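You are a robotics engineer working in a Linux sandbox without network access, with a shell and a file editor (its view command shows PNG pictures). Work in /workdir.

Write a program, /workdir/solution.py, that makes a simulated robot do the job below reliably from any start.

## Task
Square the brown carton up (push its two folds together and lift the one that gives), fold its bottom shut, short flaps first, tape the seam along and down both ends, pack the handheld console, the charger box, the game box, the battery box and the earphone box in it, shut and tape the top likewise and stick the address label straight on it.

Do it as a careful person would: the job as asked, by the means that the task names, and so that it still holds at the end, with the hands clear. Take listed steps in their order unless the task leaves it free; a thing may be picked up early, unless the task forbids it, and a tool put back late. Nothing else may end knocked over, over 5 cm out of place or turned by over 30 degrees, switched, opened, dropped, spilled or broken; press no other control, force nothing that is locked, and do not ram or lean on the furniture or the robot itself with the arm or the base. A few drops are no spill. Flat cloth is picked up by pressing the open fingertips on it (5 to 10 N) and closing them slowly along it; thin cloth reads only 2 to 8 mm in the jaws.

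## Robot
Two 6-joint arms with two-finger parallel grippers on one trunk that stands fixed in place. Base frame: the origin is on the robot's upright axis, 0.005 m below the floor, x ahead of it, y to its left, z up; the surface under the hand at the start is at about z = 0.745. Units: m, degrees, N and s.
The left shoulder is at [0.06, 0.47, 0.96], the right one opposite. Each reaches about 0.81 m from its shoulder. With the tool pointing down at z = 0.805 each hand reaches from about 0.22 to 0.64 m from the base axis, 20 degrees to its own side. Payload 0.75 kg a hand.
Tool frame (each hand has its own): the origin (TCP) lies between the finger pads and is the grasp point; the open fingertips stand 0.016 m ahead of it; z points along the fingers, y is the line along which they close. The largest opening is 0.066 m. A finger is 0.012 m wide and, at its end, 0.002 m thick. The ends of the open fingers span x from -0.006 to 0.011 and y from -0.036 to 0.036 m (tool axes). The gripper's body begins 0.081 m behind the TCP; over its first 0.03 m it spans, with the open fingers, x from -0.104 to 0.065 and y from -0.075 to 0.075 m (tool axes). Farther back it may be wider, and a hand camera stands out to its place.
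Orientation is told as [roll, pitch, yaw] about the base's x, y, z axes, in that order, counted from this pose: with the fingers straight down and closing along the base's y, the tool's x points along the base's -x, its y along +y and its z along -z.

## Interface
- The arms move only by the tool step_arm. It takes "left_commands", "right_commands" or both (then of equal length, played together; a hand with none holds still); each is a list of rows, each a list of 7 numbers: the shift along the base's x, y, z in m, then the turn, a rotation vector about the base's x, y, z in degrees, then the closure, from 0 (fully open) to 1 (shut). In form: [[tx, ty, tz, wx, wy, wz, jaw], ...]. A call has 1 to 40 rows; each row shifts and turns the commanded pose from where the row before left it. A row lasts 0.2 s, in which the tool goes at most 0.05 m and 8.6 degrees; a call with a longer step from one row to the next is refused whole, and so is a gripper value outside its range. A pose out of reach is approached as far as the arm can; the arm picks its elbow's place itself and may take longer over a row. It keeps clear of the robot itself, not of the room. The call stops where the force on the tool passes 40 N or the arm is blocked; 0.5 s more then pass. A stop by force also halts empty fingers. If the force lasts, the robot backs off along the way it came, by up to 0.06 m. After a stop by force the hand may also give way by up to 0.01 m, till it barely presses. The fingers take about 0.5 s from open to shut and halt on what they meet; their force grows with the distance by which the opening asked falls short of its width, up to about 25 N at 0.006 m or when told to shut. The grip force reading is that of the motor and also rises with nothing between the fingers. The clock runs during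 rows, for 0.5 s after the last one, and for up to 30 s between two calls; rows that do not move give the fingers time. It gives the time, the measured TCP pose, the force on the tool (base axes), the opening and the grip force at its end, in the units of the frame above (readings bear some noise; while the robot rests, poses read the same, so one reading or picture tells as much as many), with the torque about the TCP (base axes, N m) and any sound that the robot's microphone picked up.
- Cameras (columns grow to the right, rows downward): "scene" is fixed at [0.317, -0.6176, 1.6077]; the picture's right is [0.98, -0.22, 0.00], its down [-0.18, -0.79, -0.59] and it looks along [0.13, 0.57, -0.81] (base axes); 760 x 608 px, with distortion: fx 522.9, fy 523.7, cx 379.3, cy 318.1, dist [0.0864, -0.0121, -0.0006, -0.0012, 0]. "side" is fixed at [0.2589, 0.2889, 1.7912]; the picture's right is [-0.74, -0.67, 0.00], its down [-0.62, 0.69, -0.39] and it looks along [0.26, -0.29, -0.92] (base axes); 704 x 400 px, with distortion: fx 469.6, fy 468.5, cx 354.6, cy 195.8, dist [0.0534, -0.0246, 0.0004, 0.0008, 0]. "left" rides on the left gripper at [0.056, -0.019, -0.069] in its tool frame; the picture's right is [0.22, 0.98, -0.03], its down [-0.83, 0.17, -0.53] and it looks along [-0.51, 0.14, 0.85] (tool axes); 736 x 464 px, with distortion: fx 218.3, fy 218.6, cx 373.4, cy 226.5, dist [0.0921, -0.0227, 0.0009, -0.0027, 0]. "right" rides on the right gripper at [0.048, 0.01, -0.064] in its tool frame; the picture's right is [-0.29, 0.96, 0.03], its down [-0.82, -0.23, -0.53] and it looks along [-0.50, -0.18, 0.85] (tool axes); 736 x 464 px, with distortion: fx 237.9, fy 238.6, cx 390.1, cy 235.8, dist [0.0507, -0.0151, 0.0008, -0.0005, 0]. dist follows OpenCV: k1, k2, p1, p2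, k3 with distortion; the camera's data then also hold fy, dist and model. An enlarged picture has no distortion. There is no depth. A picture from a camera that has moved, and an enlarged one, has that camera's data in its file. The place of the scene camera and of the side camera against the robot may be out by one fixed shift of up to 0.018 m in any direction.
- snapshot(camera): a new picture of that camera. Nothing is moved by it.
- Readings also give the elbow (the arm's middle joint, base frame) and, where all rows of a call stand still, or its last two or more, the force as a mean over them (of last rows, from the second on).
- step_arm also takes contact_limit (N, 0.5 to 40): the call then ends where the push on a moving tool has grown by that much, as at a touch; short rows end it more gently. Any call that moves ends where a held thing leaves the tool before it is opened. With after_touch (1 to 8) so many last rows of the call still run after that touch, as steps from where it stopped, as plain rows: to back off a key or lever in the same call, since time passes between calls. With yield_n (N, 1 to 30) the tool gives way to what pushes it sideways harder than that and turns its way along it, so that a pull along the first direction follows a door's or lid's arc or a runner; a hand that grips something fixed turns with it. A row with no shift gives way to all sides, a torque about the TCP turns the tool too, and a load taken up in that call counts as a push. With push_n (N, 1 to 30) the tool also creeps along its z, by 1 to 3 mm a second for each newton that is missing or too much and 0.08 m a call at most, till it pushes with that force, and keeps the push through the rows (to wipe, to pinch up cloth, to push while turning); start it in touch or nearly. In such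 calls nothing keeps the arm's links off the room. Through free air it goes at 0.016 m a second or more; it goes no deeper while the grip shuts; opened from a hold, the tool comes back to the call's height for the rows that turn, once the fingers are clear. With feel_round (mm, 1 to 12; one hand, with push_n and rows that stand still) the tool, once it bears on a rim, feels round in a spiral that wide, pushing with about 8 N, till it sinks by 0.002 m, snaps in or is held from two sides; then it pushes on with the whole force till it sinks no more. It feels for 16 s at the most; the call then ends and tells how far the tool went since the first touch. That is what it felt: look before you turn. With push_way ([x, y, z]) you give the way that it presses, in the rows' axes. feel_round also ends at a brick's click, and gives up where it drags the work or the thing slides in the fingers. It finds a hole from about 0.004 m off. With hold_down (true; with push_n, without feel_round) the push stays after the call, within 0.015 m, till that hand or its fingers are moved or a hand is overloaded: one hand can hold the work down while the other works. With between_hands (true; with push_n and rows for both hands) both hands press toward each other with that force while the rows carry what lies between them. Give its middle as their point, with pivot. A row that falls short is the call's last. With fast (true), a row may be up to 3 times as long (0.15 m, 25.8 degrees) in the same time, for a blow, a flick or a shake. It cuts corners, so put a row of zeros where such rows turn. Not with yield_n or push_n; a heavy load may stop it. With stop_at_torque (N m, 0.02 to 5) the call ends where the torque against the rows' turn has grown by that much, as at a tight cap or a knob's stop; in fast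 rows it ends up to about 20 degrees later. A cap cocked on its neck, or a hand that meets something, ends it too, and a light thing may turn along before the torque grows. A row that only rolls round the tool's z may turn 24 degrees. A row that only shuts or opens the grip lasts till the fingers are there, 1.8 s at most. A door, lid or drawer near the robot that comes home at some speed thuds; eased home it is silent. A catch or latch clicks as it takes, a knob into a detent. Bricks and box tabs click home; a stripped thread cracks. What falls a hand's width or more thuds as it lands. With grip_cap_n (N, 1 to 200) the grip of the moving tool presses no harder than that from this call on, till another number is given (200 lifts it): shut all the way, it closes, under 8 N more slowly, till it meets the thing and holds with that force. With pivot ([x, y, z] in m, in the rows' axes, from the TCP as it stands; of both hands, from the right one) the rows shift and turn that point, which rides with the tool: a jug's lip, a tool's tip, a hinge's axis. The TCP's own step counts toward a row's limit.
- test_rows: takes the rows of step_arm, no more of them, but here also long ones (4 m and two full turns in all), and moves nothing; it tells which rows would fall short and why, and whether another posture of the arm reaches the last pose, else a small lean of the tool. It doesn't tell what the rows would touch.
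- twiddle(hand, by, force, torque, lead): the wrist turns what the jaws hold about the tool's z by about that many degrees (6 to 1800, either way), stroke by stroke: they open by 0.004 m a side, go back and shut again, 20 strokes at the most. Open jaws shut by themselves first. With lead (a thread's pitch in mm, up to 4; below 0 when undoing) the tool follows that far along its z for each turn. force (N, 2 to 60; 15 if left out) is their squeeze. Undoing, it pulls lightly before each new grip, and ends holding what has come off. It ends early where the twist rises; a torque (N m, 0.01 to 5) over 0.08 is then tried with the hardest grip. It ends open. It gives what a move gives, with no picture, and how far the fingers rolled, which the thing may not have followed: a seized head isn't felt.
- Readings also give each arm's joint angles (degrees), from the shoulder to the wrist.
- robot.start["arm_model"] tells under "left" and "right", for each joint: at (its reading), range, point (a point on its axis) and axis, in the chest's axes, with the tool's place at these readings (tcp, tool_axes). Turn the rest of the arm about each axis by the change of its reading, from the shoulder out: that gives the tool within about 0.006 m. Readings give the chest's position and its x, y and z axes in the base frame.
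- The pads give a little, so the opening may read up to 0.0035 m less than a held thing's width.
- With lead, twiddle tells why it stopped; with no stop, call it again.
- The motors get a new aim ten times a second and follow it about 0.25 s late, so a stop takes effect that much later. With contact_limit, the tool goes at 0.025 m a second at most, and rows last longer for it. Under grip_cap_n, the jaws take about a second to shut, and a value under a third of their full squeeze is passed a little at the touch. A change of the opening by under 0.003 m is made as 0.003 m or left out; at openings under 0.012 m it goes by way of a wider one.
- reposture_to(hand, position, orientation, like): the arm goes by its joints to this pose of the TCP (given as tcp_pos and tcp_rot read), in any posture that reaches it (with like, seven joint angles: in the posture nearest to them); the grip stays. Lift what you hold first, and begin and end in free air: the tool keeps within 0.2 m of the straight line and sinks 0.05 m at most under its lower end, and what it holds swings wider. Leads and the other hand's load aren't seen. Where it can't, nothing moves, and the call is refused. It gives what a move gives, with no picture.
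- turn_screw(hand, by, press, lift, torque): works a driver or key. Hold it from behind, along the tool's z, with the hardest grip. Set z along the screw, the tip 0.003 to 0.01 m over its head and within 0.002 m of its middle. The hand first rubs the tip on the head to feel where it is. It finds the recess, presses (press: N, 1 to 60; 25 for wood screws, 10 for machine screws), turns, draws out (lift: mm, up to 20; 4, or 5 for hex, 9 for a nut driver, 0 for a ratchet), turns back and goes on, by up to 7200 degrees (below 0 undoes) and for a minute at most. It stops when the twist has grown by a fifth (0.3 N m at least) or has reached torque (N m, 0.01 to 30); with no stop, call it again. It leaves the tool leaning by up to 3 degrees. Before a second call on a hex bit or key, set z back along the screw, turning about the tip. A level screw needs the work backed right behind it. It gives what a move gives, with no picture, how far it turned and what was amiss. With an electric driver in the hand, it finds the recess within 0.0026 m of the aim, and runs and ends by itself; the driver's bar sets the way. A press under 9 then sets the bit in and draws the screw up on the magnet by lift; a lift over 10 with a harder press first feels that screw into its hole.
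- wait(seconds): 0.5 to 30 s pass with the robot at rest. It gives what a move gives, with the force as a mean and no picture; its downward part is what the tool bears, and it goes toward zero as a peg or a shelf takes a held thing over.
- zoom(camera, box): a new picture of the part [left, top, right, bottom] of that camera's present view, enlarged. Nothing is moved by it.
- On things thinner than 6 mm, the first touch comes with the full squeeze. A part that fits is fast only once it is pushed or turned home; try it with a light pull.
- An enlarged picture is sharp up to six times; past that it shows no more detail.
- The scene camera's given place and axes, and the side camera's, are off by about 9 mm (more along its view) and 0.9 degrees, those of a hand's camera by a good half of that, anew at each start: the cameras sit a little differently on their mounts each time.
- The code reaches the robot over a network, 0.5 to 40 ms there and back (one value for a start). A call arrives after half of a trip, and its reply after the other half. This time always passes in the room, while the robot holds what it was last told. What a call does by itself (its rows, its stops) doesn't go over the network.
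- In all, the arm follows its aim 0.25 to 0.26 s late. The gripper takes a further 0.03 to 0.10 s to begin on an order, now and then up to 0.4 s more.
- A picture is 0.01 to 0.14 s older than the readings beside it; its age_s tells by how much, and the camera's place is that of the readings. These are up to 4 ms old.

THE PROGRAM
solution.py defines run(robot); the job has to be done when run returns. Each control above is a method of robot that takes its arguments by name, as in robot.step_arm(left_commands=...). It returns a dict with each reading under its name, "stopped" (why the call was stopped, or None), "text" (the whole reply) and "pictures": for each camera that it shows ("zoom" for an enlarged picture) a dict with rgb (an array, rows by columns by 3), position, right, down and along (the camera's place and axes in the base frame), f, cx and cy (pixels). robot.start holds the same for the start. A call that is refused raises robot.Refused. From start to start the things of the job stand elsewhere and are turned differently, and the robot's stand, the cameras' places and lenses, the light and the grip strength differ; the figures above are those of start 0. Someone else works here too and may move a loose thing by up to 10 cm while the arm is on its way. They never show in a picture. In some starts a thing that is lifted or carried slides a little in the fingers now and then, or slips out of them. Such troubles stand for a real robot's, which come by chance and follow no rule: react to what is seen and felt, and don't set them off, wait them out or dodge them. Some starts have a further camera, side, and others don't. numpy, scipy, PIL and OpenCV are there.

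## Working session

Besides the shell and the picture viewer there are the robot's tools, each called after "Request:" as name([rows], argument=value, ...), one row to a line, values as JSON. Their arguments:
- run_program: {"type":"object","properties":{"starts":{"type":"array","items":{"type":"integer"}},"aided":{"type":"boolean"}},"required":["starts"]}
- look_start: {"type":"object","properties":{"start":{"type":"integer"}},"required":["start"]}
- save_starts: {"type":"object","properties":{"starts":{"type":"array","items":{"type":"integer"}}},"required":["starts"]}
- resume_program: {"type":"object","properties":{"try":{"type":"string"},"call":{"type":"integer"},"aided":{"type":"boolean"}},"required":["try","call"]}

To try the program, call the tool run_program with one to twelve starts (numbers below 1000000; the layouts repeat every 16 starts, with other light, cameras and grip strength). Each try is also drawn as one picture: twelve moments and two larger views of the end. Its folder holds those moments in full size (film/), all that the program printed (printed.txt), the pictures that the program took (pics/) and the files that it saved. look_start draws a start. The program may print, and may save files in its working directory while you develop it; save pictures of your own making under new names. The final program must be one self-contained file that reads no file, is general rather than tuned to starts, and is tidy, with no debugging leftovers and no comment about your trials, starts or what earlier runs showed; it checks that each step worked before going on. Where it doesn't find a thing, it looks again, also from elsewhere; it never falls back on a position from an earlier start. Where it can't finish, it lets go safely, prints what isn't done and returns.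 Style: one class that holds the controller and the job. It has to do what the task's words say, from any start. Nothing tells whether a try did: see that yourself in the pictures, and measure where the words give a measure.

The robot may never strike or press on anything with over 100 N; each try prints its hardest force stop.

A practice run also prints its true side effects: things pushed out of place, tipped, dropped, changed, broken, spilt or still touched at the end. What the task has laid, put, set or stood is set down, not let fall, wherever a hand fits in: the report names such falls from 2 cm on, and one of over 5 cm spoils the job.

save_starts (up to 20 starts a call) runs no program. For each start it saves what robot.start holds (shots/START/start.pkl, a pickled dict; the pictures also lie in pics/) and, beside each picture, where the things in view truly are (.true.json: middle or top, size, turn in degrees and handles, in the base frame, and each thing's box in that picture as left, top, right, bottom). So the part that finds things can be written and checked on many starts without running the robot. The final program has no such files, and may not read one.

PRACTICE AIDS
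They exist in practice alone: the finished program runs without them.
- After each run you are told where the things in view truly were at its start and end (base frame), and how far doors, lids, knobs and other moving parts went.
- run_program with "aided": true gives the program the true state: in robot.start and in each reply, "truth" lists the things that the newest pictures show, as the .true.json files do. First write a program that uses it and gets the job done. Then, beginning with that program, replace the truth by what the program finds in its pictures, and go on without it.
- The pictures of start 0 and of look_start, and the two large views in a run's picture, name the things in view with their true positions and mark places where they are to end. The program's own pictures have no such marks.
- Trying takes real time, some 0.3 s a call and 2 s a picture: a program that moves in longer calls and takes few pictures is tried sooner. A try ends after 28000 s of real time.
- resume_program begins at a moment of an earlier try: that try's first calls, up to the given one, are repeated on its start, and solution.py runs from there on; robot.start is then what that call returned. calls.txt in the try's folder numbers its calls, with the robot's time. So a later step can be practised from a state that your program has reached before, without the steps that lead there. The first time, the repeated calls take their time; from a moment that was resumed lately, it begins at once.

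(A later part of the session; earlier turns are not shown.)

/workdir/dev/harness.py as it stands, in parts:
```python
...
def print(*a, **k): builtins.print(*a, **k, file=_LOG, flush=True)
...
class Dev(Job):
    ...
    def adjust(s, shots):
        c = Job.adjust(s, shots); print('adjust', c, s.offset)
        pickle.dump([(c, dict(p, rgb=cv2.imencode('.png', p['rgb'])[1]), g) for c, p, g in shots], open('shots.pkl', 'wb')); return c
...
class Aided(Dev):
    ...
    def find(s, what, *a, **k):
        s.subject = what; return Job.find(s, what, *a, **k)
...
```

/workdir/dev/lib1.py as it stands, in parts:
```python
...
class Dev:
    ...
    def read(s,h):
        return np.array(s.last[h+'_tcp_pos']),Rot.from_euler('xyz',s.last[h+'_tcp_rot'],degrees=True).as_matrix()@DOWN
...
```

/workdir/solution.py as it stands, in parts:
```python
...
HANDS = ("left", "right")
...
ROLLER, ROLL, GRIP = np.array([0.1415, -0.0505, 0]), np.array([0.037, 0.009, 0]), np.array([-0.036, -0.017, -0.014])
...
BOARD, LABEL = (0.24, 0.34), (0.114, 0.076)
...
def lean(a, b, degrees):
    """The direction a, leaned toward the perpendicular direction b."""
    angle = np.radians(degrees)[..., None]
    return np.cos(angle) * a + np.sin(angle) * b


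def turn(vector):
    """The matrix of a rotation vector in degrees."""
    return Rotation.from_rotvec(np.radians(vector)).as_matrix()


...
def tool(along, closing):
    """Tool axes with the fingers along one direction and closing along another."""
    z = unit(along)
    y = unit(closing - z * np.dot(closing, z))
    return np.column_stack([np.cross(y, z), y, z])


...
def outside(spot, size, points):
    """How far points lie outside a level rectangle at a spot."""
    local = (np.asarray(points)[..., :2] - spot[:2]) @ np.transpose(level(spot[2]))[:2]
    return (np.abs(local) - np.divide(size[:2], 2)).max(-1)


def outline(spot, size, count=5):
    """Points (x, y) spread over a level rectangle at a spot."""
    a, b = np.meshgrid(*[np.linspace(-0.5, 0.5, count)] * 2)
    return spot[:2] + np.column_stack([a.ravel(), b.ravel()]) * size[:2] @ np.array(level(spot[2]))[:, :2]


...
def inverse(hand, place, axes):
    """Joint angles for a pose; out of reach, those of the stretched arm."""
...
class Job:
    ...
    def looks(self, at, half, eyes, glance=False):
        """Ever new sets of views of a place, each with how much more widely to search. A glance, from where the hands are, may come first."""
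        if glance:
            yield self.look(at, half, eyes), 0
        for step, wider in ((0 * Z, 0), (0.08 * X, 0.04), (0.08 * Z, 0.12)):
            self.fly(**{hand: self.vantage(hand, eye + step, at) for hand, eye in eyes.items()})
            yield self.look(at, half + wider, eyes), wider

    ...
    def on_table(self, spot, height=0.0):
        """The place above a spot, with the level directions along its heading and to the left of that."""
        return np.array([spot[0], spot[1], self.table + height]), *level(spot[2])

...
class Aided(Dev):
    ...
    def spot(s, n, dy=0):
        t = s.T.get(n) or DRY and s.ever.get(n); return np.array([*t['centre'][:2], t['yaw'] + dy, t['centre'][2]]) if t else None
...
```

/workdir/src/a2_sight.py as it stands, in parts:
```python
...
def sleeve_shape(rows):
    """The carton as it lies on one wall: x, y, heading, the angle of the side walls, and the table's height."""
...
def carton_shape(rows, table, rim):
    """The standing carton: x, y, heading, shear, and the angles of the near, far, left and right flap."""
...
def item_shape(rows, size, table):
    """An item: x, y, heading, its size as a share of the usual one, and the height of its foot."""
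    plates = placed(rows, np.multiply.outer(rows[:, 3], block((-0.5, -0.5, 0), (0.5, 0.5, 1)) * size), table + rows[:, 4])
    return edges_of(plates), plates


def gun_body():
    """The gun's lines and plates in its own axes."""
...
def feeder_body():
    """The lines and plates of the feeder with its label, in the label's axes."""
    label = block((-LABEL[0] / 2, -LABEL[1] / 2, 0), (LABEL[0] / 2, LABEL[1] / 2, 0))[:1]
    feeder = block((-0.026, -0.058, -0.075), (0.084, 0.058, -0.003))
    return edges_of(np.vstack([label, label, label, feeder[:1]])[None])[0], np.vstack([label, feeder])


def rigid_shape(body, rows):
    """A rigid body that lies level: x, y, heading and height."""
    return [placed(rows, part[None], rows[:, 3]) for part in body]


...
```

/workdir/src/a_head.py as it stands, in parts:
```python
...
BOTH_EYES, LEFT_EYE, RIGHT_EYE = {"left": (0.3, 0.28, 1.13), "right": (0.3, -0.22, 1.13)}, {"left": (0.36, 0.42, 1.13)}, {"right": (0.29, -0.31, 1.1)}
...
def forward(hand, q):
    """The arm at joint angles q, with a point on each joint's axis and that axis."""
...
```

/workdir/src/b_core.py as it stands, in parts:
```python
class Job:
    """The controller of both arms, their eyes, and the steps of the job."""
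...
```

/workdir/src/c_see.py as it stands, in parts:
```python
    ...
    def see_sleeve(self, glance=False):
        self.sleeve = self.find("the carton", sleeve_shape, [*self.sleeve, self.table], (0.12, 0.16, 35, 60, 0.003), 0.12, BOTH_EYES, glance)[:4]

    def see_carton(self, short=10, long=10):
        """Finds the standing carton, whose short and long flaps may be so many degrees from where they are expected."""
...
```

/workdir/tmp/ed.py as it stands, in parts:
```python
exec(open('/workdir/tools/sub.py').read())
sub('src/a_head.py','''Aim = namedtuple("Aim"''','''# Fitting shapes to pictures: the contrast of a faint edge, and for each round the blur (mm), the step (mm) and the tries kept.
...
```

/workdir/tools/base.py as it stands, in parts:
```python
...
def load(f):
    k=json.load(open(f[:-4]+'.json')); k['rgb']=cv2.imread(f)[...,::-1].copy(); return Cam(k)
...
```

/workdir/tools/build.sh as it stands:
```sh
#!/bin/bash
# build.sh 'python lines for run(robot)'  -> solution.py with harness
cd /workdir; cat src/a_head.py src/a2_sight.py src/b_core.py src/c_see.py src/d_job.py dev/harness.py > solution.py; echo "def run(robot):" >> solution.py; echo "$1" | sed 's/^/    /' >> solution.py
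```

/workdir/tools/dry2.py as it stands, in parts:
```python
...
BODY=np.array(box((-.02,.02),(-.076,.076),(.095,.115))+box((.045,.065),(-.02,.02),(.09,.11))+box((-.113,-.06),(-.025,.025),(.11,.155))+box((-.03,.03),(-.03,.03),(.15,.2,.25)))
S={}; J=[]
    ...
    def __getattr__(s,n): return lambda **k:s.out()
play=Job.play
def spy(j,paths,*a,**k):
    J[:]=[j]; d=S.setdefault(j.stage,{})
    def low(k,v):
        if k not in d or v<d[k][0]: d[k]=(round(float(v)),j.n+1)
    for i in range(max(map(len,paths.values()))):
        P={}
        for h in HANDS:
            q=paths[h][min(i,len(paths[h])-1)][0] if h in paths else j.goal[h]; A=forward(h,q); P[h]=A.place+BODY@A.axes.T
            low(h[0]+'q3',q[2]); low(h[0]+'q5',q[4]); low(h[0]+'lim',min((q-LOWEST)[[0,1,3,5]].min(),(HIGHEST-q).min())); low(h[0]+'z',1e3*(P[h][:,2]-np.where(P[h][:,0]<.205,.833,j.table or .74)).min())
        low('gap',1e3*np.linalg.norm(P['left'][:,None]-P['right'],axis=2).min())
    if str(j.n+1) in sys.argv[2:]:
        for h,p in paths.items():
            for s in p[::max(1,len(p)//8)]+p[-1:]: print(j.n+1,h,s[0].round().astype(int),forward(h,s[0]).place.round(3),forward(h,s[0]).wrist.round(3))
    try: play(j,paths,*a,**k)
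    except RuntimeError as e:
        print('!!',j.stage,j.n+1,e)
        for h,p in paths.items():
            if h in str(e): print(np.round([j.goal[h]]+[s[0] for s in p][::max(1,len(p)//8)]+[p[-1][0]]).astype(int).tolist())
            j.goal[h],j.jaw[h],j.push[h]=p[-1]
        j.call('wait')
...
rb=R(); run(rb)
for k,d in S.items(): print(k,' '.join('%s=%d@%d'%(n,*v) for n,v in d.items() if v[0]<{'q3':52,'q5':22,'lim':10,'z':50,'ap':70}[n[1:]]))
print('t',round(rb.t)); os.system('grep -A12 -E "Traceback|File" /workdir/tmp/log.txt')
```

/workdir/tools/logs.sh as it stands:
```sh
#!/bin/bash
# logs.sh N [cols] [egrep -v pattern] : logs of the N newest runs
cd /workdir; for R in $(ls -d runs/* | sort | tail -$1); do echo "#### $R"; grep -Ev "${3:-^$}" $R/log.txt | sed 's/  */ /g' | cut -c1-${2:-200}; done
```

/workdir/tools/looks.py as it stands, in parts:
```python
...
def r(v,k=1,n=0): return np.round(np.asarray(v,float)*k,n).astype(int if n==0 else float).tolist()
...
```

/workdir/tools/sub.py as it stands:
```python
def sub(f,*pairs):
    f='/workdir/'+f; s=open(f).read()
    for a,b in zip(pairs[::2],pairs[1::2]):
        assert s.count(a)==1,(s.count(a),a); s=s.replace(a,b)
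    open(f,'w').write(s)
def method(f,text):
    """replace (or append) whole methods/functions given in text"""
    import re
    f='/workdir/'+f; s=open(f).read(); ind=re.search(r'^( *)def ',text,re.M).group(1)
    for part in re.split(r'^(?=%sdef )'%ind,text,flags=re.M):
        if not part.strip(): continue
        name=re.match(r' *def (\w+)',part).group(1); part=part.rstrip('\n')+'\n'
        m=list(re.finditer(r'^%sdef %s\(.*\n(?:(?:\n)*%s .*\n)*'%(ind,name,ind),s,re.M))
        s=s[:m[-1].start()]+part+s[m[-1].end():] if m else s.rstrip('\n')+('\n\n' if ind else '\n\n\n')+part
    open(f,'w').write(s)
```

Request:
run_program(starts=[3,5,10,12], aided=true)

```text
start 3: the program ran to its end; ended at 259 s after 167 calls; force stops 0; side effects: none; picture: runs/074_start3/film.png
truly, at the start (base frame, m): brown carton middle [0.487, 0.044, 0.751], turned -101.0 degrees; handheld console middle [0.553, 0.242, 0.767], turned 154.0 degrees; brown carton inside top [0.444, 0.053, 0.827], turned -101.0 degrees; charger box middle [0.659, 0.319, 0.773], turned -67.0 degrees; game box middle [0.548, 0.349, 0.766], turned -35.0 degrees; battery box middle [0.68, 0.433, 0.767], turned 139.0 degrees; earphone box middle [0.575, 0.471, 0.769], turned -85.0 degrees; address label middle [0.291, -0.361, 0.832], turned -104.0 degrees; brown carton back bottom flap middle [0.371, -0.086, 0.76], turned to 0.0 degrees (shut 90.0, open 0.0); black job board middle [0.594, 0.367, 0.753], turned -24.0 degrees; brown carton right bottom flap middle [0.368, -0.121, 0.753], turned to -0.0 degrees (shut 90.0, open 0.0); brown carton back wall middle [0.458, -0.103, 0.76], turned to 178.0 degrees (shut 90.0, open 0.0); brown carton front bottom flap middle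 [0.4, 0.061, 0.751], turned to 0.0 degrees (shut 90.0, open 0.0); brown carton left bottom flap middle [0.411, 0.095, 0.757], turned to 0.0 degrees (shut 90.0, open 0.0); red tape gun middle [0.376, -0.261, 0.786], turned -14.0 degrees; brown carton left wall middle [0.494, 0.078, 0.757], turned to 2.0 degrees (shut 90.0, open 0.0)
truly, at the end (base frame, m): brown carton middle [0.419, -0.048, 0.875], turned -13.0 degrees; handheld console middle [0.553, 0.244, 0.767], turned 156.0 degrees; brown carton inside top [0.436, 0.027, 0.92], turned -13.0 degrees; charger box middle [0.659, 0.319, 0.773], turned -67.0 degrees; game box middle [0.548, 0.349, 0.766], turned -35.0 degrees; battery box middle [0.68, 0.433, 0.767], turned 139.0 degrees; earphone box middle [0.575, 0.471, 0.769], turned -85.0 degrees; address label middle [0.291, -0.361, 0.832], turned -104.0 degrees; brown carton front bottom flap middle [0.421, -0.041, 0.963], turned to 11.6 degrees (shut 90.0, open 0.0); brown carton back bottom flap middle [0.457, 0.101, 0.964], turned to -1.2 degrees (shut 90.0, open 0.0); brown carton left bottom flap middle [0.366, 0.041, 0.926], turned to 84.5 degrees (shut 90.0, open 0.0); brown carton left wall middle [0.329, 0.051, 0.875], turned to 88.3 degrees (shut 90.0, open 0.0); brown carton back wall middle [0.457, 0.101, 0.875], turned to 91.7 degrees (shut 90.0, open 0.0); brown carton right bottom flap middle [0.51, 0.011, 0.926], turned to 84.2 degrees (shut 90.0, open 0.0); red tape gun middle [0.376, -0.261, 0.786], turned -14.0 degrees; brown carton front top flap middle [0.419, -0.049, 0.787], turned to -0.9 degrees (shut 90.0, open 0.0)
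truly, parts that move: brown carton back bottom flap turns from 90 (shut) to 0 (open) degrees: 0 at the start, -2.1 to 0.3 on the way, -1.2 at the end; brown carton right bottom flap turns from 90 (shut) to 0 (open) degrees: -0 at the start, -0.1 to 140.8 on the way, 84.2 at the end; brown carton back wall turns from 90 (shut) to 0 (open) degrees: 178 at the start, 45 to 178 on the way, 91.7 at the end; brown carton front bottom flap turns from 90 (shut) to 0 (open) degrees: 0 at the start, -1.4 to 14 on the way, 11.6 at the end; brown carton left bottom flap turns from 90 (shut) to 0 (open) degrees: 0 at the start, 0 to 141.6 on the way, 84.5 at the end; brown carton left wall turns from 90 (shut) to 0 (open) degrees: 2 at the start, 2 to 89.1 on the way, 88.3 at the end; brown carton back top flap turns from 90 (shut) to 0 (open) degrees: 0 at the start, -3.2 to 0 on the way, -1.3 at the end; brown carton left top flap turns from 90 (shut) to 0 (open) degrees: 0 at the start, 0 to 0.9 on the way, 0.9 at the end

start 5: the program ran to its end; ended at 285 s after 188 calls; force stops 0; side effects: none; picture: runs/074_start5/film.png
truly, at the start (base frame, m): brown carton middle [0.47, 0.054, 0.746], turned -92.0 degrees; handheld console middle [0.485, 0.475, 0.762], turned 163.0 degrees; brown carton inside top [0.425, 0.055, 0.823], turned -92.0 degrees; charger box middle [0.451, 0.376, 0.769], turned 103.0 degrees; game box middle [0.564, 0.378, 0.761], turned 110.0 degrees; battery box middle [0.482, 0.258, 0.762], turned -174.0 degrees; earphone box middle [0.587, 0.277, 0.765], turned -155.0 degrees; address label middle [0.418, -0.393, 0.828], turned -88.0 degrees; brown carton back bottom flap middle [0.377, -0.093, 0.755], turned to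 0.0 degrees (shut 90.0, open 0.0); brown carton right bottom flap middle [0.379, -0.128, 0.749], turned to -0.0 degrees (shut 90.0, open 0.0); brown carton front bottom flap middle [0.381, 0.057, 0.746], turned to 0.0 degrees (shut 90.0, open 0.0); brown carton back wall middle [0.465, -0.096, 0.755], turned to 178.0 degrees (shut 90.0, open 0.0); brown carton left bottom flap middle [0.386, 0.092, 0.753], turned to 0.0 degrees (shut 90.0, open 0.0); brown carton right wall middle [0.464, -0.131, 0.749], turned to 2.0 degrees (shut 90.0, open 0.0); brown carton left wall middle [0.471, 0.089, 0.753], turned to 2.0 degrees (shut 90.0, open 0.0); brown carton back top flap middle [0.554, -0.099, 0.755], turned to 0.0 degrees (shut 90.0, open 0.0)
truly, at the end (base frame, m): brown carton middle [0.427, -0.041, 0.871], turned -12.0 degrees; handheld console middle [0.499, 0.482, 0.762], turned 172.0 degrees; brown carton inside top [0.443, 0.034, 0.916], turned -12.0 degrees; charger box middle [0.482, 0.379, 0.769], turned 112.0 degrees; game box middle [0.593, 0.399, 0.761], turned 119.0 degrees; battery box middle [0.53, 0.268, 0.762], turned -165.0 degrees; earphone box middle [0.629, 0.302, 0.765], turned -147.0 degrees; address label middle [0.418, -0.393, 0.828], turned -88.0 degrees; brown carton front bottom flap middle [0.428, -0.035, 0.959], turned to 9.6 degrees (shut 90.0, open 0.0); brown carton back bottom flap middle [0.464, 0.108, 0.96], turned to -0.9 degrees (shut 90.0, open 0.0); brown carton left bottom flap middle [0.373, 0.048, 0.921], turned to 84.6 degrees (shut 90.0, open 0.0); brown carton left wall middle [0.336, 0.057, 0.871], turned to 88.3 degrees (shut 90.0, open 0.0); brown carton back wall middle [0.464, 0.108, 0.871], turned to 91.7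 degrees (shut 90.0, open 0.0); brown carton right bottom flap middle [0.518, 0.018, 0.922], turned to 84.2 degrees (shut 90.0, open 0.0); brown carton front top flap middle [0.427, -0.041, 0.782], turned to 0.0 degrees (shut 90.0, open 0.0); brown carton left top flap middle [0.336, 0.058, 0.786], turned to -0.6 degrees (shut 90.0, open 0.0)
truly, parts that move: brown carton back bottom flap turns from 90 (shut) to 0 (open) degrees: 0 at the start, -2 to 1.5 on the way, -0.9 at the end; brown carton right bottom flap turns from 90 (shut) to 0 (open) degrees: -0 at the start, -0 to 141.1 on the way, 84.2 at the end; brown carton front bottom flap turns from 90 (shut) to 0 (open) degrees: 0 at the start, -1.5 to 11.2 on the way, 9.6 at the end; brown carton back wall turns from 90 (shut) to 0 (open) degrees: 178 at the start, 45 to 178 on the way, 91.7 at the end; brown carton left bottom flap turns from 90 (shut) to 0 (open) degrees: 0 at the start, -0.4 to 141.7 on the way, 84.6 at the end; brown carton right wall turns from 90 (shut) to 0 (open) degrees: 2 at the start, 2 to 135 on the way, 87.9 at the end; brown carton left wall turns from 90 (shut) to 0 (open) degrees: 2 at the start, 2 to 89.8 on the way, 88.3 at the end; brown carton back top flap turns from 90 (shut) to 0 (open) degrees: 0 at the start, 0 to 0.2 on the way, 0.2 at the end

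start 10: the program ran to its end; ended at 263 s after 161 calls; force stops 0; side effects: none; picture: runs/074_start10/film.png
truly, at the start (base frame, m): handheld console middle [0.703, 0.54, 0.754], turned -83.0 degrees; brown carton inside top [0.438, 0.246, 0.815], turned -99.0 degrees; charger box middle [0.607, 0.56, 0.762], turned -162.0 degrees; game box middle [0.619, 0.462, 0.754], turned -46.0 degrees; battery box middle [0.524, 0.571, 0.755], turned 179.0 degrees; earphone box middle [0.496, 0.478, 0.758], turned 45.0 degrees; address label middle [0.409, -0.38, 0.82], turned -86.0 degrees; brown carton back bottom flap middle [0.372, 0.105, 0.748], turned to 0.0 degrees (shut 90.0, open 0.0); brown carton back wall middle [0.46, 0.092, 0.748], turned to 178.0 degrees (shut 90.0, open 0.0); brown carton front bottom flap middle [0.394, 0.253, 0.738], turned to 0.0 degrees (shut 90.0, open 0.0); brown carton back top flap middle [0.548, 0.078, 0.748], turned to 0.0 degrees (shut 90.0, open 0.0); brown carton left bottom flap middle [0.403, 0.287, 0.745], turned to 0.0 degrees (shut 90.0, open 0.0); brown carton left wall middle [0.487, 0.275, 0.745], turned to 2.0 degrees (shut 90.0, open 0.0); black job board middle [0.587, 0.506, 0.741], turned 84.0 degrees; red tape gun middle [0.466, -0.253, 0.774], turned 14.0 degrees; brown carton front top flap middle [0.57, 0.227, 0.738], turned to 0.0 degrees (shut 90.0, open 0.0)
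truly, at the end (base frame, m): brown carton middle [0.34, -0.068, 0.863], turned -48.0 degrees; handheld console middle [0.703, 0.54, 0.754], turned -83.0 degrees; brown carton inside top [0.396, -0.017, 0.908], turned -48.0 degrees; charger box middle [0.607, 0.56, 0.762], turned -162.0 degrees; game box middle [0.619, 0.462, 0.754], turned -46.0 degrees; battery box middle [0.524, 0.571, 0.755], turned 179.0 degrees; earphone box middle [0.496, 0.478, 0.758], turned 45.0 degrees; address label middle [0.409, -0.38, 0.82], turned -86.0 degrees; brown carton front bottom flap middle [0.36, -0.05, 0.94], turned to 46.2 degrees (shut 90.0, open 0.0); brown carton right bottom flap middle [0.449, -0.072, 0.913], turned to 84.6 degrees (shut 90.0, open 0.0); brown carton left bottom flap middle [0.348, 0.035, 0.911], turned to 88.5 degrees (shut 90.0, open 0.0); brown carton right wall middle [0.474, -0.101, 0.863], turned to 87.8 degrees (shut 90.0, open 0.0); brown carton back bottom flap middle [0.457, 0.032, 0.952], turned to -1.1 degrees (shut 90.0, open 0.0); brown carton left wall middle [0.323, 0.064, 0.863], turned to 87.8 degrees (shut 90.0, open 0.0); brown carton back wall middle [0.457, 0.031, 0.863], turned to 92.2 degrees (shut 90.0, open 0.0); brown carton front top flap middle [0.34, -0.068, 0.774], turned to 0.4 degrees (shut 90.0, open 0.0)
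truly, parts that move: brown carton back bottom flap turns from 90 (shut) to 0 (open) degrees: 0 at the start, -2.1 to 0.9 on the way, -1.1 at the end; brown carton back wall turns from 90 (shut) to 0 (open) degrees: 178 at the start, 45 to 178 on the way, 92.2 at the end; brown carton front bottom flap turns from 90 (shut) to 0 (open) degrees: 0 at the start, -1.4 to 90.5 on the way, 46.2 at the end; brown carton back top flap turns from 90 (shut) to 0 (open) degrees: 0 at the start, 0 to 0 on the way, -0 at the end; brown carton left bottom flap turns from 90 (shut) to 0 (open) degrees: 0 at the start, 0 to 140.8 on the way, 88.5 at the end; brown carton left wall turns from 90 (shut) to 0 (open) degrees: 2 at the start, 2 to 89.8 on the way, 87.8 at the end; brown carton front top flap turns from 90 (shut) to 0 (open) degrees: 0 at the start, 0 to 0.5 on the way, 0.4 at the end; brown carton left top flap turns from 90 (shut) to 0 (open) degrees: 0 at the start, -0.1 to 0 on the way, -0.1 at the end

start 12: the program ran to its end; ended at 156 s after 139 calls; force stops 0; side effects: none; picture: runs/074_start12/film.png
truly, at the start (base frame, m): brown carton middle [0.41, 0.162, 0.746], turned -71.0 degrees; handheld console middle [0.452, 0.543, 0.762], turned -89.0 degrees; brown carton inside top [0.368, 0.148, 0.822], turned -71.0 degrees; charger box middle [0.362, 0.587, 0.768], turned -131.0 degrees; game box middle [0.354, 0.485, 0.76], turned 161.0 degrees; battery box middle [0.258, 0.606, 0.761], turned -165.0 degrees; earphone box middle [0.245, 0.484, 0.764], turned 23.0 degrees; address label middle [0.408, -0.341, 0.827], turned -72.0 degrees; brown carton back bottom flap middle [0.376, -0.008, 0.755], turned to 0.0 degrees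 (shut 90.0, open 0.0); brown carton right bottom flap middle [0.391, -0.04, 0.748], turned to -0.0 degrees (shut 90.0, open 0.0); brown carton back wall middle [0.46, 0.021, 0.755], turned to 178.0 degrees (shut 90.0, open 0.0); brown carton front bottom flap middle [0.326, 0.133, 0.746], turned to 0.0 degrees (shut 90.0, open 0.0); brown carton right wall middle [0.471, -0.012, 0.748], turned to 2.0 degrees (shut 90.0, open 0.0); brown carton left bottom flap middle [0.318, 0.168, 0.752], turned to 0.0 degrees (shut 90.0, open 0.0); brown carton left wall middle [0.399, 0.196, 0.752], turned to 2.0 degrees (shut 90.0, open 0.0); brown carton back top flap middle [0.543, 0.05, 0.755], turned to 0.0 degrees (shut 90.0, open 0.0)
truly, at the end (base frame, m): brown carton middle [0.41, 0.162, 0.746], turned -71.0 degrees; handheld console middle [0.452, 0.543, 0.762], turned -89.0 degrees; brown carton inside top [0.368, 0.148, 0.822], turned -71.0 degrees; charger box middle [0.362, 0.587, 0.768], turned -131.0 degrees; game box middle [0.354, 0.485, 0.76], turned 161.0 degrees; battery box middle [0.258, 0.606, 0.761], turned -165.0 degrees; earphone box middle [0.245, 0.484, 0.764], turned 23.0 degrees; address label middle [0.408, -0.341, 0.827], turned -72.0 degrees; brown carton left bottom flap middle [0.318, 0.168, 0.752], turned to 0.0 degrees (shut 90.0, open 0.0); brown carton left wall middle [0.399, 0.196, 0.752], turned to 2.0 degrees (shut 90.0, open 0.0); red tape gun middle [0.435, -0.206, 0.781], turned 7.0 degrees; brown carton front bottom flap middle [0.326, 0.133, 0.746], turned to 0.0 degrees (shut 90.0, open 0.0); brown carton left top flap middle [0.479, 0.224, 0.752], turned to 0.0 degrees (shut 90.0, open 0.0); label feeder middle [0.432, -0.333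, 0.789], turned -72.0 degrees; brown carton front top flap middle [0.494, 0.192, 0.746], turned to 0.0 degrees (shut 90.0, open 0.0); brown carton right bottom flap middle [0.391, -0.04, 0.748], turned to -0.0 degrees (shut 90.0, open 0.0)
truly, parts that move: brown carton back bottom flap turns from 90 (shut) to 0 (open) degrees: 0 at the start, 0 to 0 on the way, 0 at the end; brown carton right bottom flap turns from 90 (shut) to 0 (open) degrees: -0 at the start, -0 to -0 on the way, -0 at the end; brown carton back wall turns from 90 (shut) to 0 (open) degrees: 178 at the start, 178 to 178 on the way, 178 at the end; brown carton front bottom flap turns from 90 (shut) to 0 (open) degrees: 0 at the start, 0 to 0 on the way, 0 at the end; brown carton right wall turns from 90 (shut) to 0 (open) degrees: 2 at the start, 2 to 2 on the way, 2 at the end; brown carton left bottom flap turns from 90 (shut) to 0 (open) degrees: 0 at the start, 0 to 0 on the way, 0 at the end; brown carton left wall turns from 90 (shut) to 0 (open) degrees: 2 at the start, 2 to 2 on the way, 2 at the end; brown carton back top flap turns from 90 (shut) to 0 (open) degrees: 0 at the start, 0 to 0 on the way, 0 at the end
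```

```bash
cd /workdir; tools/logs.sh 4 200 '^   [0-9]+ [lr] |File'
```

```text
#### runs/074_start10
== survey call 0 t 0 cpu 0
adjust {'left': 3275, 'right': 2495, 'scene': 496, 'side': 677} {'left': array([ 0.964, -0.04 , 0.472, -2.1 , -0.178, -3.8 ]), 'right': array([ 0.494, 0.203, -0.008, -0.699, -0.609, 0.347])}
== table call 49 t 51 cpu 16
 label [410, -380, 4, 819] err [1, 0, 0, -1] [0.62] #1
 gun [466, -252, 15, 772] err [0, 1, 1, -2] [0.54] #2
 items han[-1, 2, 0, -6] cha[-2, 1, 1, -4] gam[-2, 1, 0, -2] bat[-3, 0, 0, -1] ear[-1, 0, 1, -2] [0.36, 0.38, 0.59, 0.47, 0.39, 0.6] #3
 sleeve t735.5 [480, 241, -98, -20] err [-2, 1, 1, -22] [0.45, 0.48, 0.18] #6
 boards [[470, -317, -85, 734], [586, 507, 84, 733]] table 735.5 737.0
== open call 72 t 78 cpu 19
 room [460, 125, -86]
 sleeve t735.5 [458, 134, -86, -23] err [-1, 1, 0, -25] [0.23] #7
 room [458, 134, -86]
 sleeve t735.2 [467, 70, -89, 32] err [-2, 5, 1, -2] [0.21] #8
== square call 94 t 117 cpu 21
 sleeve t735.2 [470, 75, -87, 89] err [-1, 1, 1, -1] [0.22] #9
== stand call 105 t 147 cpu 22
 carton [433, 62, -91, -4, 1, -1, -2, -1] err [1, 1, 0, 0, 1, -1, -1, -1] [0.21] #10
== short1 call 117 t 167 cpu 23
 carton [438, 59, -89, -2, 83, 83, -2, 3] err [1, 0, 1, -1, -2, -1, -1, 3] [0.28] #11
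== slide1 call 129 t 203 cpu 24
 carton [422, -22, -44, -3, 80, 84, -1, -3] err [1, 1, 0, 0, -5, 0, 0, -2] [0.28] #12
 carton [381, -18, -60, -2, 84, 91, -2, 4] err [0, 0, 0, 0, -4, 0, -1, -42] [0.32] #13
 carton [399, -17, -48, -2, 84, 101, -1, -1] err [1, 0, 0, 0, -5, 16, 0, -47] [0.29] #14
 carton [399, -18, -47, -2, 85, 106, -1, -1] err [1, 0, 0, 0, -3, 21, 0, -47] [0.28] #15
RuntimeError: the carton does not slide into place

#### runs/074_start12
== survey call 0 t 0 cpu 0
adjust {'left': 3276, 'right': 1887, 'scene': 362, 'side': 796} {'left': array([ 0.401, 0.23 , 0.227, 0.33 , 0.243, -0.017]), 'right': array([ 0.361, 0.243, 0.237, 0.223, -2.083, -1.3 ])}
== table call 49 t 51 cpu 18
 label [412, -338, 19, 825] err [4, 3, 1, -2] [0.63] #1
 gun [437, -202, 8, 777] err [2, 4, 1, -4] [0.54] #2
 items han[-4, 11, -1, -8] cha[-4, 5, 1, -3] gam[-3, 3, 1, -2] bat[-4, 3, 0, -2] ear[-3, 3, 1, -2] [0.3, 0.37, 0.56, 0.6, 0.58, 0.59] #3
 sleeve t741.0 [410, 167, -70, -33] err [0, 5, 1, -35] [0.5, 0.47, 0.25] #6
 boards [[454, -262, -71, 740], [346, 534, -87, 741]] table 741.0 744.0
== open call 72 t 80 cpu 21
 room [410, 167, -70]
 MISHAP 75 the right hand cannot get to [ 0.5 -0.08 0.74]
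 sleeve t741.3 [409, 166, -70, -93] err [-1, 4, 1, -95] [0.25] #7
 room [409, 166, -70]
 MISHAP 92 the right hand cannot get to [ 0.5 -0.09 0.74]
 sleeve t741.3 [409, 166, -70, -136] err [-1, 4, 1, -138] [0.25] #8
 room [409, 166, -70]
 MISHAP 109 the right hand cannot get to [ 0.5 -0.08 0.74]
 sleeve t741.4 [409, 167, -70, -134] err [-1, 5, 1, -136] [0.25] #9
 room [409, 167, -70]
 MISHAP 125 the right hand cannot get to [ 0.5 -0.09 0.74]
 sleeve t741.4 [409, 166, -70, -76] err [-1, 4, 1, -78] [0.25] #10
RuntimeError: the carton stays flat

#### runs/074_start3
== survey call 0 t 0 cpu 0
adjust {'left': 3458, 'right': 1709, 'scene': 526, 'side': 525} {'left': array([-1.401, 0.26 , 0.244, 3.95 , -2.912, -2.696]), 'right': array([-1.154, 0.304, -0.117, 3.021, -2.378, -4.931])}
== table call 49 t 50 cpu 16
 label [299, -360, -14, 830] err [8, 1, 0, -2] [0.63] #1
 gun [384, -259, -14, 784] err [8, 2, 0, -2] [0.49] #2
 items han[7, 2, 0, -6] cha[8, 1, 0, -4] gam[8, 2, 0, -5] bat[9, 2, 0, -6] ear[8, 2, 0, -4] [0.46, 0.39, 0.58, 0.55, 0.6, 0.58] #3
 sleeve t746.9 [495, 47, -101, -23] err [8, 3, 0, -25] [0.43, 0.55, 0.22] #6
 boards [[375, -320, 76, 747], [602, 368, -24, 745]] table 746.9 749.0
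== open call 72 t 77 cpu 20
 room [420, 95, -106]
 sleeve t746.9 [431, 85, -103, -47] err [7, 2, 1, -49] [0.2] #7
 room [420, 95, -106]
 sleeve t746.9 [423, 92, -105, -41] err [8, 1, 0, -43] [0.19] #8
 room [423, 92, -105]
 sleeve t746.5 [469, 70, -90, 32] err [8, 5, 0, -1] [0.18] #9
== square call 101 t 126 cpu 23
 sleeve t746.5 [473, 74, -89, 89] err [11, 2, 0, 0] [0.19] #10
== stand call 112 t 156 cpu 23
 carton [433, 55, -90, -2, -4, 1, -3, 6] err [8, -1, 0, 1, -4, 1, -1, 5] [0.24] #11
== short1 call 124 t 176 cpu 24
 carton [436, 54, -89, -2, 84, 83, -3, 3] err [8, 1, 0, 1, -1, -2, -2, 4] [0.29] #12
== slide1 call 136 t 211 cpu 25
 carton [385, -14, -47, -2, 82, 83, -1, 0] err [10, 3, -1, 1, -3, -1, 0, 1] [0.34] #13
 carton [414, -28, -47, -3, 81, 84, -2, 2] err [9, 2, 0, 0, -4, 0, -1, 4] [0.36] #14
 carton [447, 28, -14, -1, 78, 83, -2, 11] err [9, 2, -1, 0, -6, -1, -1, 0] [0.28] #15
 MISHAP 160 the right hand cannot get to [ 0.52 -0.04 0.87]
 carton [447, 28, -13, -2, 82, 85, -2, 11] err [9, 2, -1, 0, -2, 1, -1, -1] [0.31] #16
RuntimeError: the carton does not slide into place

#### runs/074_start5
== survey call 0 t 0 cpu 0
adjust {'left': 2705, 'right': 1660, 'scene': 513, 'side': 564} {'left': array([-2.433, 0.372, -0.265, 5.914, -1.286, 1.125]), 'right': array([-0.855, 0.269, -0.045, 0.974, 0.453, 3.741])}
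== table call 49 t 51 cpu 16
 label [416, -398, 2, 827] err [-2, -5, 0, -1] [0.55] #1
 gun [471, -277, 2, 781] err [-1, -4, 0, 0] [0.47] #2
 items han[4, 0, -1, -4] cha[5, -1, -1, -2] gam[5, -2, 0, -2] bat[3, -1, -1, -2] ear[3, -3, -1, -3] [0.31, 0.35, 0.57, 0.57, 0.48, 0.5] #3
 sleeve t744.0 [470, 53, -92, -31] err [0, -1, 0, -33] [0.31, 0.51, 0.22] #6
 boards [[478, -337, -89, 744], [546, 365, 7, 742]] table 744.0 745.0
== open call 72 t 78 cpu 19
 room [420, 65, -78]
 sleeve t744.0 [435, 67, -81, -24] err [-1, -1, -1, -26] [0.23] #7
 room [420, 65, -78]
 sleeve t744.0 [428, 66, -80, -84] err [-1, -1, 0, -86] [0.23] #8
 room [428, 66, -80]
 sleeve t746.8 [452, 63, -83, 1] err [0, -1, 0, -1] [0.24] #9
 room [420, 65, -78]
 sleeve t746.8 [425, 69, -79, -43] err [-1, -1, 0, -45] [0.23] #10
 room [425, 69, -79]
 sleeve t745.0 [471, 71, -90, 32] err [1, 0, 0, -2] [0.21] #11
== square call 123 t 165 cpu 24
 sleeve t745.0 [473, 71, -89, 90] err [1, -3, 0, 0] [0.23] #12
== stand call 134 t 195 cpu 25
 carton [430, 64, -90, -5, -2, -2, -4, -9] err [1, 0, 0, 0, -1, -2, -3, -9] [0.23] #13
== short1 call 146 t 215 cpu 25
 carton [435, 63, -89, -2, 84, 83, -3, 1] err [1, -1, 0, 0, -2, -2, -2, 2] [0.32] #14
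== slide1 call 158 t 251 cpu 26
 carton [388, -13, -46, -1, 81, 83, -3, -1] err [0, -2, -1, 1, -4, -1, -2, 0] [0.31] #15
 carton [447, 32, -14, -1, 82, 85, 2, 9] err [1, -1, -2, 1, -3, 0, 3, -1] [0.31] #16
 MISHAP 174 the right hand cannot get to [ 0.52 -0.03 0.87]
 carton [447, 32, -13, -1, 82, 84, -1, 8] err [1, -1, -1, 1, -3, 0, 0, -1] [0.28] #17
 MISHAP 181 the right hand cannot get to [ 0.52 -0.03 0.87]
 carton [447, 32, -13, -1, 82, 85, -1, 8] err [1, -1, -1, 0, -3, 0, 0, -1] [0.3] #18
RuntimeError: the carton does not slide into place
```

```bash
cd /workdir && python3 - <<'E'
exec(open('tools/sub.py').read())
sub('tools/dry2.py',"play=Job.play\n",'''play=Job.play
def fingers(w): return np.array([[x*(.005+.32*t),s*(w/2+y),-t] for t in np.linspace(0,.08,9) for x in(-1,1) for s in(-1,1) for y in(.09*t,.002+.4*t)])
def gap(P,Q):
    o,a,b=Q[:,0],Q[:,1]-Q[:,0],Q[:,3]-Q[:,0]; D=P[:,None]-o; c=lambda v:np.clip((D*v).sum(-1)/np.maximum((v*v).sum(-1),1e-9),0,1)[...,None]*v
    d=np.linalg.norm(D-c(a)-c(b),axis=-1); return d.min()
def things(j):
    o={}
    if j.table is None: return o
    o['C']=(sleeve_shape(np.r_[j.sleeve,j.table][None]) if j.carton is None else carton_shape(j.carton[None],j.table,j.rim))[1][0]
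    o['F']=rigid_shape(feeder_body(),j.label[None])[1][0][1:]
    if not j.load['right']: o['G']=rigid_shape(gun_body(),j.gun[None])[1][0]
    I=[item_shape(np.r_[it[:3],1,it[6]][None],it[3:6],j.table)[1][0] for n,it in j.items.items() if n not in j.packed]
    if I and j.stage!='pack': o['I']=np.vstack(I)
    return o
''','''    for i in range(max(map(len,paths.values()))):
        P={}
''','''    O=things(j); flying=any(f.name=='fly' for f in traceback.extract_stack()); near={}
    for h,p in paths.items():
        qs=[j.goal[h]]+[s[0] for s in p]
        for i in range(len(p)):
            for f in (.33,.67,1):
                A=forward(h,qs[i]+f*(qs[i+1]-qs[i]))
                for part,pts in [('body',BODY)]+[('fing',fingers(.066*(1-p[i][1])))]*flying:
                    for n,Q in O.items(): k_=h[0]+part+n; near[k_]=min(near.get(k_,(1e9,)),(round(1e3*gap(A.place+pts@A.axes.T,Q)),round(100*(i+f)/len(p))))
    near={n:v for n,v in near.items() if v[0]<int(os.environ.get('GAP',12))}
    if near: d.setdefault('near',[]).append('%d%s:'%(j.n+1,'f'*flying)+','.join('%s%d@%d%%'%(n,*v) for n,v in near.items()))
    for i in range(max(map(len,paths.values()))):
        P={}
''',"for k,d in S.items(): print(k,' '.join(","for k,d in S.items(): print(k,*d.pop('near',[]),' '.join(")
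sub('src/c_see.py','''        self.sleeve = self.find("the carton", sleeve_shape, [*self.sleeve, self.table], (0.12, 0.16, 35, 60, 0.003), 0.12, BOTH_EYES, glance)[:4]
''','''        self.sleeve = self.find("the carton", sleeve_shape, [*self.sleeve, self.table], (0.12, 0.16, 35, 60, 0.003), 0.12, BOTH_EYES, glance)[:4]
        self.sleeve[3] = max(self.sleeve[3], 2)
''')
sub('dev/harness.py',"print('adjust', c, s.offset)","print('adjust', *c.values())")
E
tools/build.sh "s=Aided(robot); drive(s,chain(s),None,None,('open',))"; python3 tools/dry2.py 9 2>&1 | cut -c1-600; grep -A14 "room \[428" runs/074_start5/log.txt | sed 's/  */ /g; s/w 66 q3//g' | cut -c1-130 | head -9;  grep -A14 "room \[425" runs/074_start5/log.txt | sed 's/  */ /g; s/w 66 q3//g' | cut -c1-130 | sed -n 4,7p
```

```text
table 
open lz=46@14
square 19f:lfingC9@91% lz=-4@19 gap=48@21
stand lq3=44@29 lq5=14@29 lz=-14@26
short1 37f:lfingC0@19%,rfingC0@21% 38:lbodyC0@65%,rbodyC0@65% 40:lbodyC0@19%,rbodyC0@19% gap=43@38
slide1 43:lbodyC0@37% 44:lbodyC5@11% 45f:rfingC1@38% 
long1 47:rbodyC9@85% 49:rbodyC9@4% gap=29@47
tape1 70f:lfingC0@2% lq3=47@79 rq5=19@84 gap=41@69
slide2 
flip 95:rbodyG7@100% 96f:lbodyI0@19%,rbodyG4@5% 99:rbodyG5@97% 100:rbodyG8@5% lz=29@99 rz=29@99
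splay 103:lbodyC0@93% 105:lbodyC0@4% gap=43@102
pack 115:lbodyC0@100% 116:lbodyC0@8% 117:lbodyC1@3% 126:lbodyC1@100% 127:lbodyC1@8% 128:lbodyC5@3% 136:lbodyC11@100% 137:lbodyC0@67% 138:lbodyC1@8% 139:lbodyC0@4% 148:lbodyC1@87% 149:lbodyC4@8% 150:lbodyC2@3% 159:lbodyC10@100% 160:lbodyC10@8% lq3=44@161 llim=7@148
short2 166f:lfingC0@20%,rfingC0@20% 167:lbodyC0@65%,rbodyC0@65% 169:lbodyC0@19%,rbodyC0@19% gap=43@167
slide3 172:lbodyC0@68% 173:lbodyC5@11% lq5=14@172
long2 175f:lfingC9@87% 176:lbodyC1@81% 178:lbodyC0@50% rq5=19@175 gap=29@176
tape2 199f:lfingC0@2% rq5=18@200 rz=33@204 gap=39@198
label lq3=50@245 rq5=21@229 rz=-10@229 gap=40@224
t 637
 room [428, 66, -80]
 87 l [409, 185, 834] err [2, -2, 0] F [4, -2, 0]  102 r [473, -204, 836] err [-2, 0, 1] F [2, 0, -2]  75 backW=178 leftW=2 rightW
 88 l [405, 189, 764] err [-2, 3, 0] F [0, 1, 0]  105 r [477, -202, 765] err [2, 1, 0] F [0, 0, 0]  78 backW=178 leftW=2 rightW=2 
 89 l [403, 190, 746] err [-4, 3, 1] F [-13, 9, 12] w 65 q3 105 r [476, -202, 750] err [1, 1, 4] F [3, 4, 14]  78 backW=178 leftW=
 90 l [406, 177, 748] err [-2, -4, 0] F [-4, 19, 7]  104 r [474, -195, 749] err [1, 2, 0] F [8, -19, 2]  77 backW=178 leftW=2 righ
 91 l [407, 177, 748] err [-1, -4, -1] F [-5, 28, -1]  104 r [478, -195, 763] err [4, 3, -2] F [7, -29, -1]  77 backW=178 leftW=2 
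 92 l [411, 177, 751] err [3, -4, 2] F [6, 9, -3]  104 r [477, -194, 792] err [5, -5, 0] F [4, -16, 0]  75 backW=178 leftW=2 right
 93 l [467, 176, 760] err [-1, -6, 5] F [-1, 0, 0]  98 r [462, -67, 889] err [-6, 6, 0] F [1, 2, 0]  55 backW=178 leftW=2 rightW=2
 95 l [469, 180, 753] err [1, -2, 2] F [7, -4, -2]  88 r [468, -172, 829] err [0, 1, 0] F [1, 0, 0]  71 backW=178 leftW=2 rightW=2
 111 l [401, 190, 746] err [-2, 1, -2] F [2, 0, 5]  106 r [475, -200, 746] err [-1, 0, -3] F [0, 0, -1]  77 backW=178 leftW=2 righ
 112 l [406, 182, 746] err [2, -2, 0] F [-5, 23, 12]  105 r [475, -193, 746] err [0, 1, -1] F [11, -19, 1]  76 backW=178 leftW=2 r
 113 l [406, 181, 746] err [2, -2, -1] F [-3, 28, 3]  105 r [478, -191, 762] err [3, 2, -1] F [4, -30, 1]  76 backW=171 leftW=8 ri
 114 l [408, 181, 749] err [4, -3, 1] F [1, 11, -3]  105 r [477, -186, 792] err [4, -1, 1] F [3, -15, 1]  74 backW=159 leftW=20 ri
```

```bash
cd /workdir && cat > tmp/q1.py <<'E'
exec(open('/workdir/tools/looks.py').read())
box=lambda x,y,z:[[a,b,-c] for a in np.linspace(*x,3) for b in np.linspace(*y,5) for c in z]
BODY=np.array(box((-.02,.02),(-.076,.076),(.095,.115))+box((.045,.065),(-.02,.02),(.09,.11))+box((-.113,-.06),(-.025,.025),(.11,.155))+box((-.03,.03),(-.03,.03),(.15,.2,.25)))
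e=-Y
for ln in (42,46,50,56):
  for r0 in (42,48,54,60):
    o=[]
    for h,way in zip(HANDS,(e,-e)):
        Q=[];zs=[];xs=[]
        for roll,ht in [(r0,.095)]+[(k,.16) for k in np.linspace(r0,r0-90,7)]+[(r0-90,.088)]:
            p=np.array([.425,.055,.742+ht])-.115*way; R=turn(roll*e)@tool(lean(-Z,way,ln),-e); Q.append(inverse(h,p,R)); B=p+BODY@R.T; zs.append(B[:,2].min()-.742)
        Q=np.array(Q); o+=['%s lee %d q3 %d q5 %d z %d %d jump %d'%(h[0],min(map(leeway,Q)),Q[:,2].min(),Q[:,4].min(),1e3*zs[0],1e3*zs[-1],np.abs(np.diff(Q,axis=0)).max())]
    print(ln,r0,*o)
E
python3 tmp/q1.py; cat > tmp/q2.py <<'E'
import os; os.environ['DRY']='1'; os.chdir('/workdir/tmp'); exec(open('/workdir/solution.py').read()); print=builtins.print
for f in ('074_start5','074_start3','072_start1'):
    s=Job.__new__(Job); s.__dict__.update(pickle.load(open('/workdir/runs/%s/open.pkl'%f,'rb')))
    middle, a, b = s.on_table(s.gun); roll=middle + ROLL @ np.array([a, b, Z])
    def room(spot):
        middle, u, away = s.on_table(spot)
        fingers = np.array([middle + along * u + aside * away for along in (-0.123, 0.273) for aside in (-0.037, 0, 0.037)])
        card = outline(np.r_[(middle + 0.075 * u)[:2], spot[2]], (0.37, 0.25), 15)
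        return [outside(board, BOARD, points).min() + spare for board in s.boards for points, spare in ((fingers, 0), (card, 0.015))]+[np.linalg.norm(fingers - roll, axis=1).min() - 0.068]
    for x in (.38,.4,.42,.46,.5,.53):
        S=np.mgrid[x:x+.001,0:.16:.004,-120:-59:4].reshape(3,-1).T; k=np.argmax([min(room(p)) for p in S]); print(f,S[k],r(room(S[k]),1e3))
E
python3 tmp/q2.py
```

```text
42 42 l lee 12 q3 76 q5 22 z 91 47 jump 52 r lee 1 q3 58 q5 11 z 91 47 jump 86
42 48 l lee 12 q3 79 q5 22 z 82 60 jump 54 r lee -1 q3 62 q5 11 z 82 60 jump 89
42 54 l lee 11 q3 83 q5 21 z 73 74 jump 48 r lee -7 q3 67 q5 10 z 73 74 jump 305
42 60 l lee 5 q3 86 q5 24 z 65 87 jump 54 r lee -3 q3 71 q5 13 z 65 87 jump 333
46 42 l lee 18 q3 80 q5 28 z 87 43 jump 43 r lee 7 q3 64 q5 17 z 87 43 jump 63
46 48 l lee 18 q3 83 q5 28 z 78 55 jump 43 r lee 6 q3 67 q5 16 z 78 55 jump 62
46 54 l lee 18 q3 86 q5 28 z 70 68 jump 41 r lee 0 q3 71 q5 16 z 70 68 jump 58
46 60 l lee 13 q3 89 q5 29 z 62 82 jump 44 r lee -4 q3 75 q5 18 z 62 82 jump 65
50 42 l lee 20 q3 83 q5 34 z 83 38 jump 36 r lee 12 q3 69 q5 22 z 83 38 jump 49
50 48 l lee 23 q3 86 q5 33 z 75 50 jump 36 r lee 12 q3 72 q5 22 z 75 50 jump 48
50 54 l lee 24 q3 89 q5 34 z 67 63 jump 35 r lee 8 q3 75 q5 22 z 67 63 jump 47
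50 60 l lee 20 q3 92 q5 34 z 59 76 jump 36 r lee 3 q3 79 q5 23 z 59 76 jump 49
56 42 l lee 21 q3 88 q5 43 z 74 31 jump 29 r lee 15 q3 75 q5 31 z 74 31 jump 36
56 48 l lee 23 q3 91 q5 42 z 69 42 jump 29 r lee 18 q3 78 q5 30 z 69 42 jump 35
56 54 l lee 26 q3 94 q5 42 z 62 54 jump 29 r lee 19 q3 81 q5 31 z 62 54 jump 35
56 60 l lee 28 q3 96 q5 42 z 55 66 jump 29 r lee 14 q3 84 q5 31 z 55 66 jump 36
074_start5 [  0.38    0.072 -92.   ] [17, 39, 24, 18, 51]
074_start5 [  0.4     0.068 -88.   ] [14, 41, 13, 17, 20]
074_start5 [   0.42     0.064 -100.   ] [8, 18, 5, 24, 45]
074_start5 [   0.46    0.06 -100.  ] [3, 13, 2, 21, 10]
074_start5 [   0.5     0.06 -112.  ] [11, 3, 1, 2, 28]
074_start5 [  0.53   0.06 -72.  ] [3, 6, 3, 14, 23]
074_start3 [   0.38     0.112 -120.   ] [27, 31, 28, 53, 119]
074_start3 [   0.4      0.108 -116.   ] [26, 36, 25, 52, 84]
074_start3 [   0.42    0.1  -116.  ] [23, 33, 25, 51, 64]
074_start3 [   0.46     0.084 -120.   ] [20, 24, 21, 40, 43]
074_start3 [   0.5      0.072 -120.   ] [18, 22, 16, 34, 13]
074_start3 [  0.53    0.056 -88.   ] [10, 13, 17, 13, 23]
072_start1 [   0.38     0.112 -116.   ] [60, 57, 57, 84, 192]
072_start1 [   0.4      0.108 -116.   ] [58, 55, 52, 78, 173]
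072_start1 [   0.42    0.1  -116.  ] [52, 49, 50, 76, 152]
072_start1 [   0.46     0.088 -116.   ] [45, 42, 42, 69, 113]
072_start1 [   0.5      0.076 -116.   ] [37, 34, 35, 61, 75]
072_start1 [   0.53     0.068 -116.   ] [32, 29, 28, 55, 48]
```

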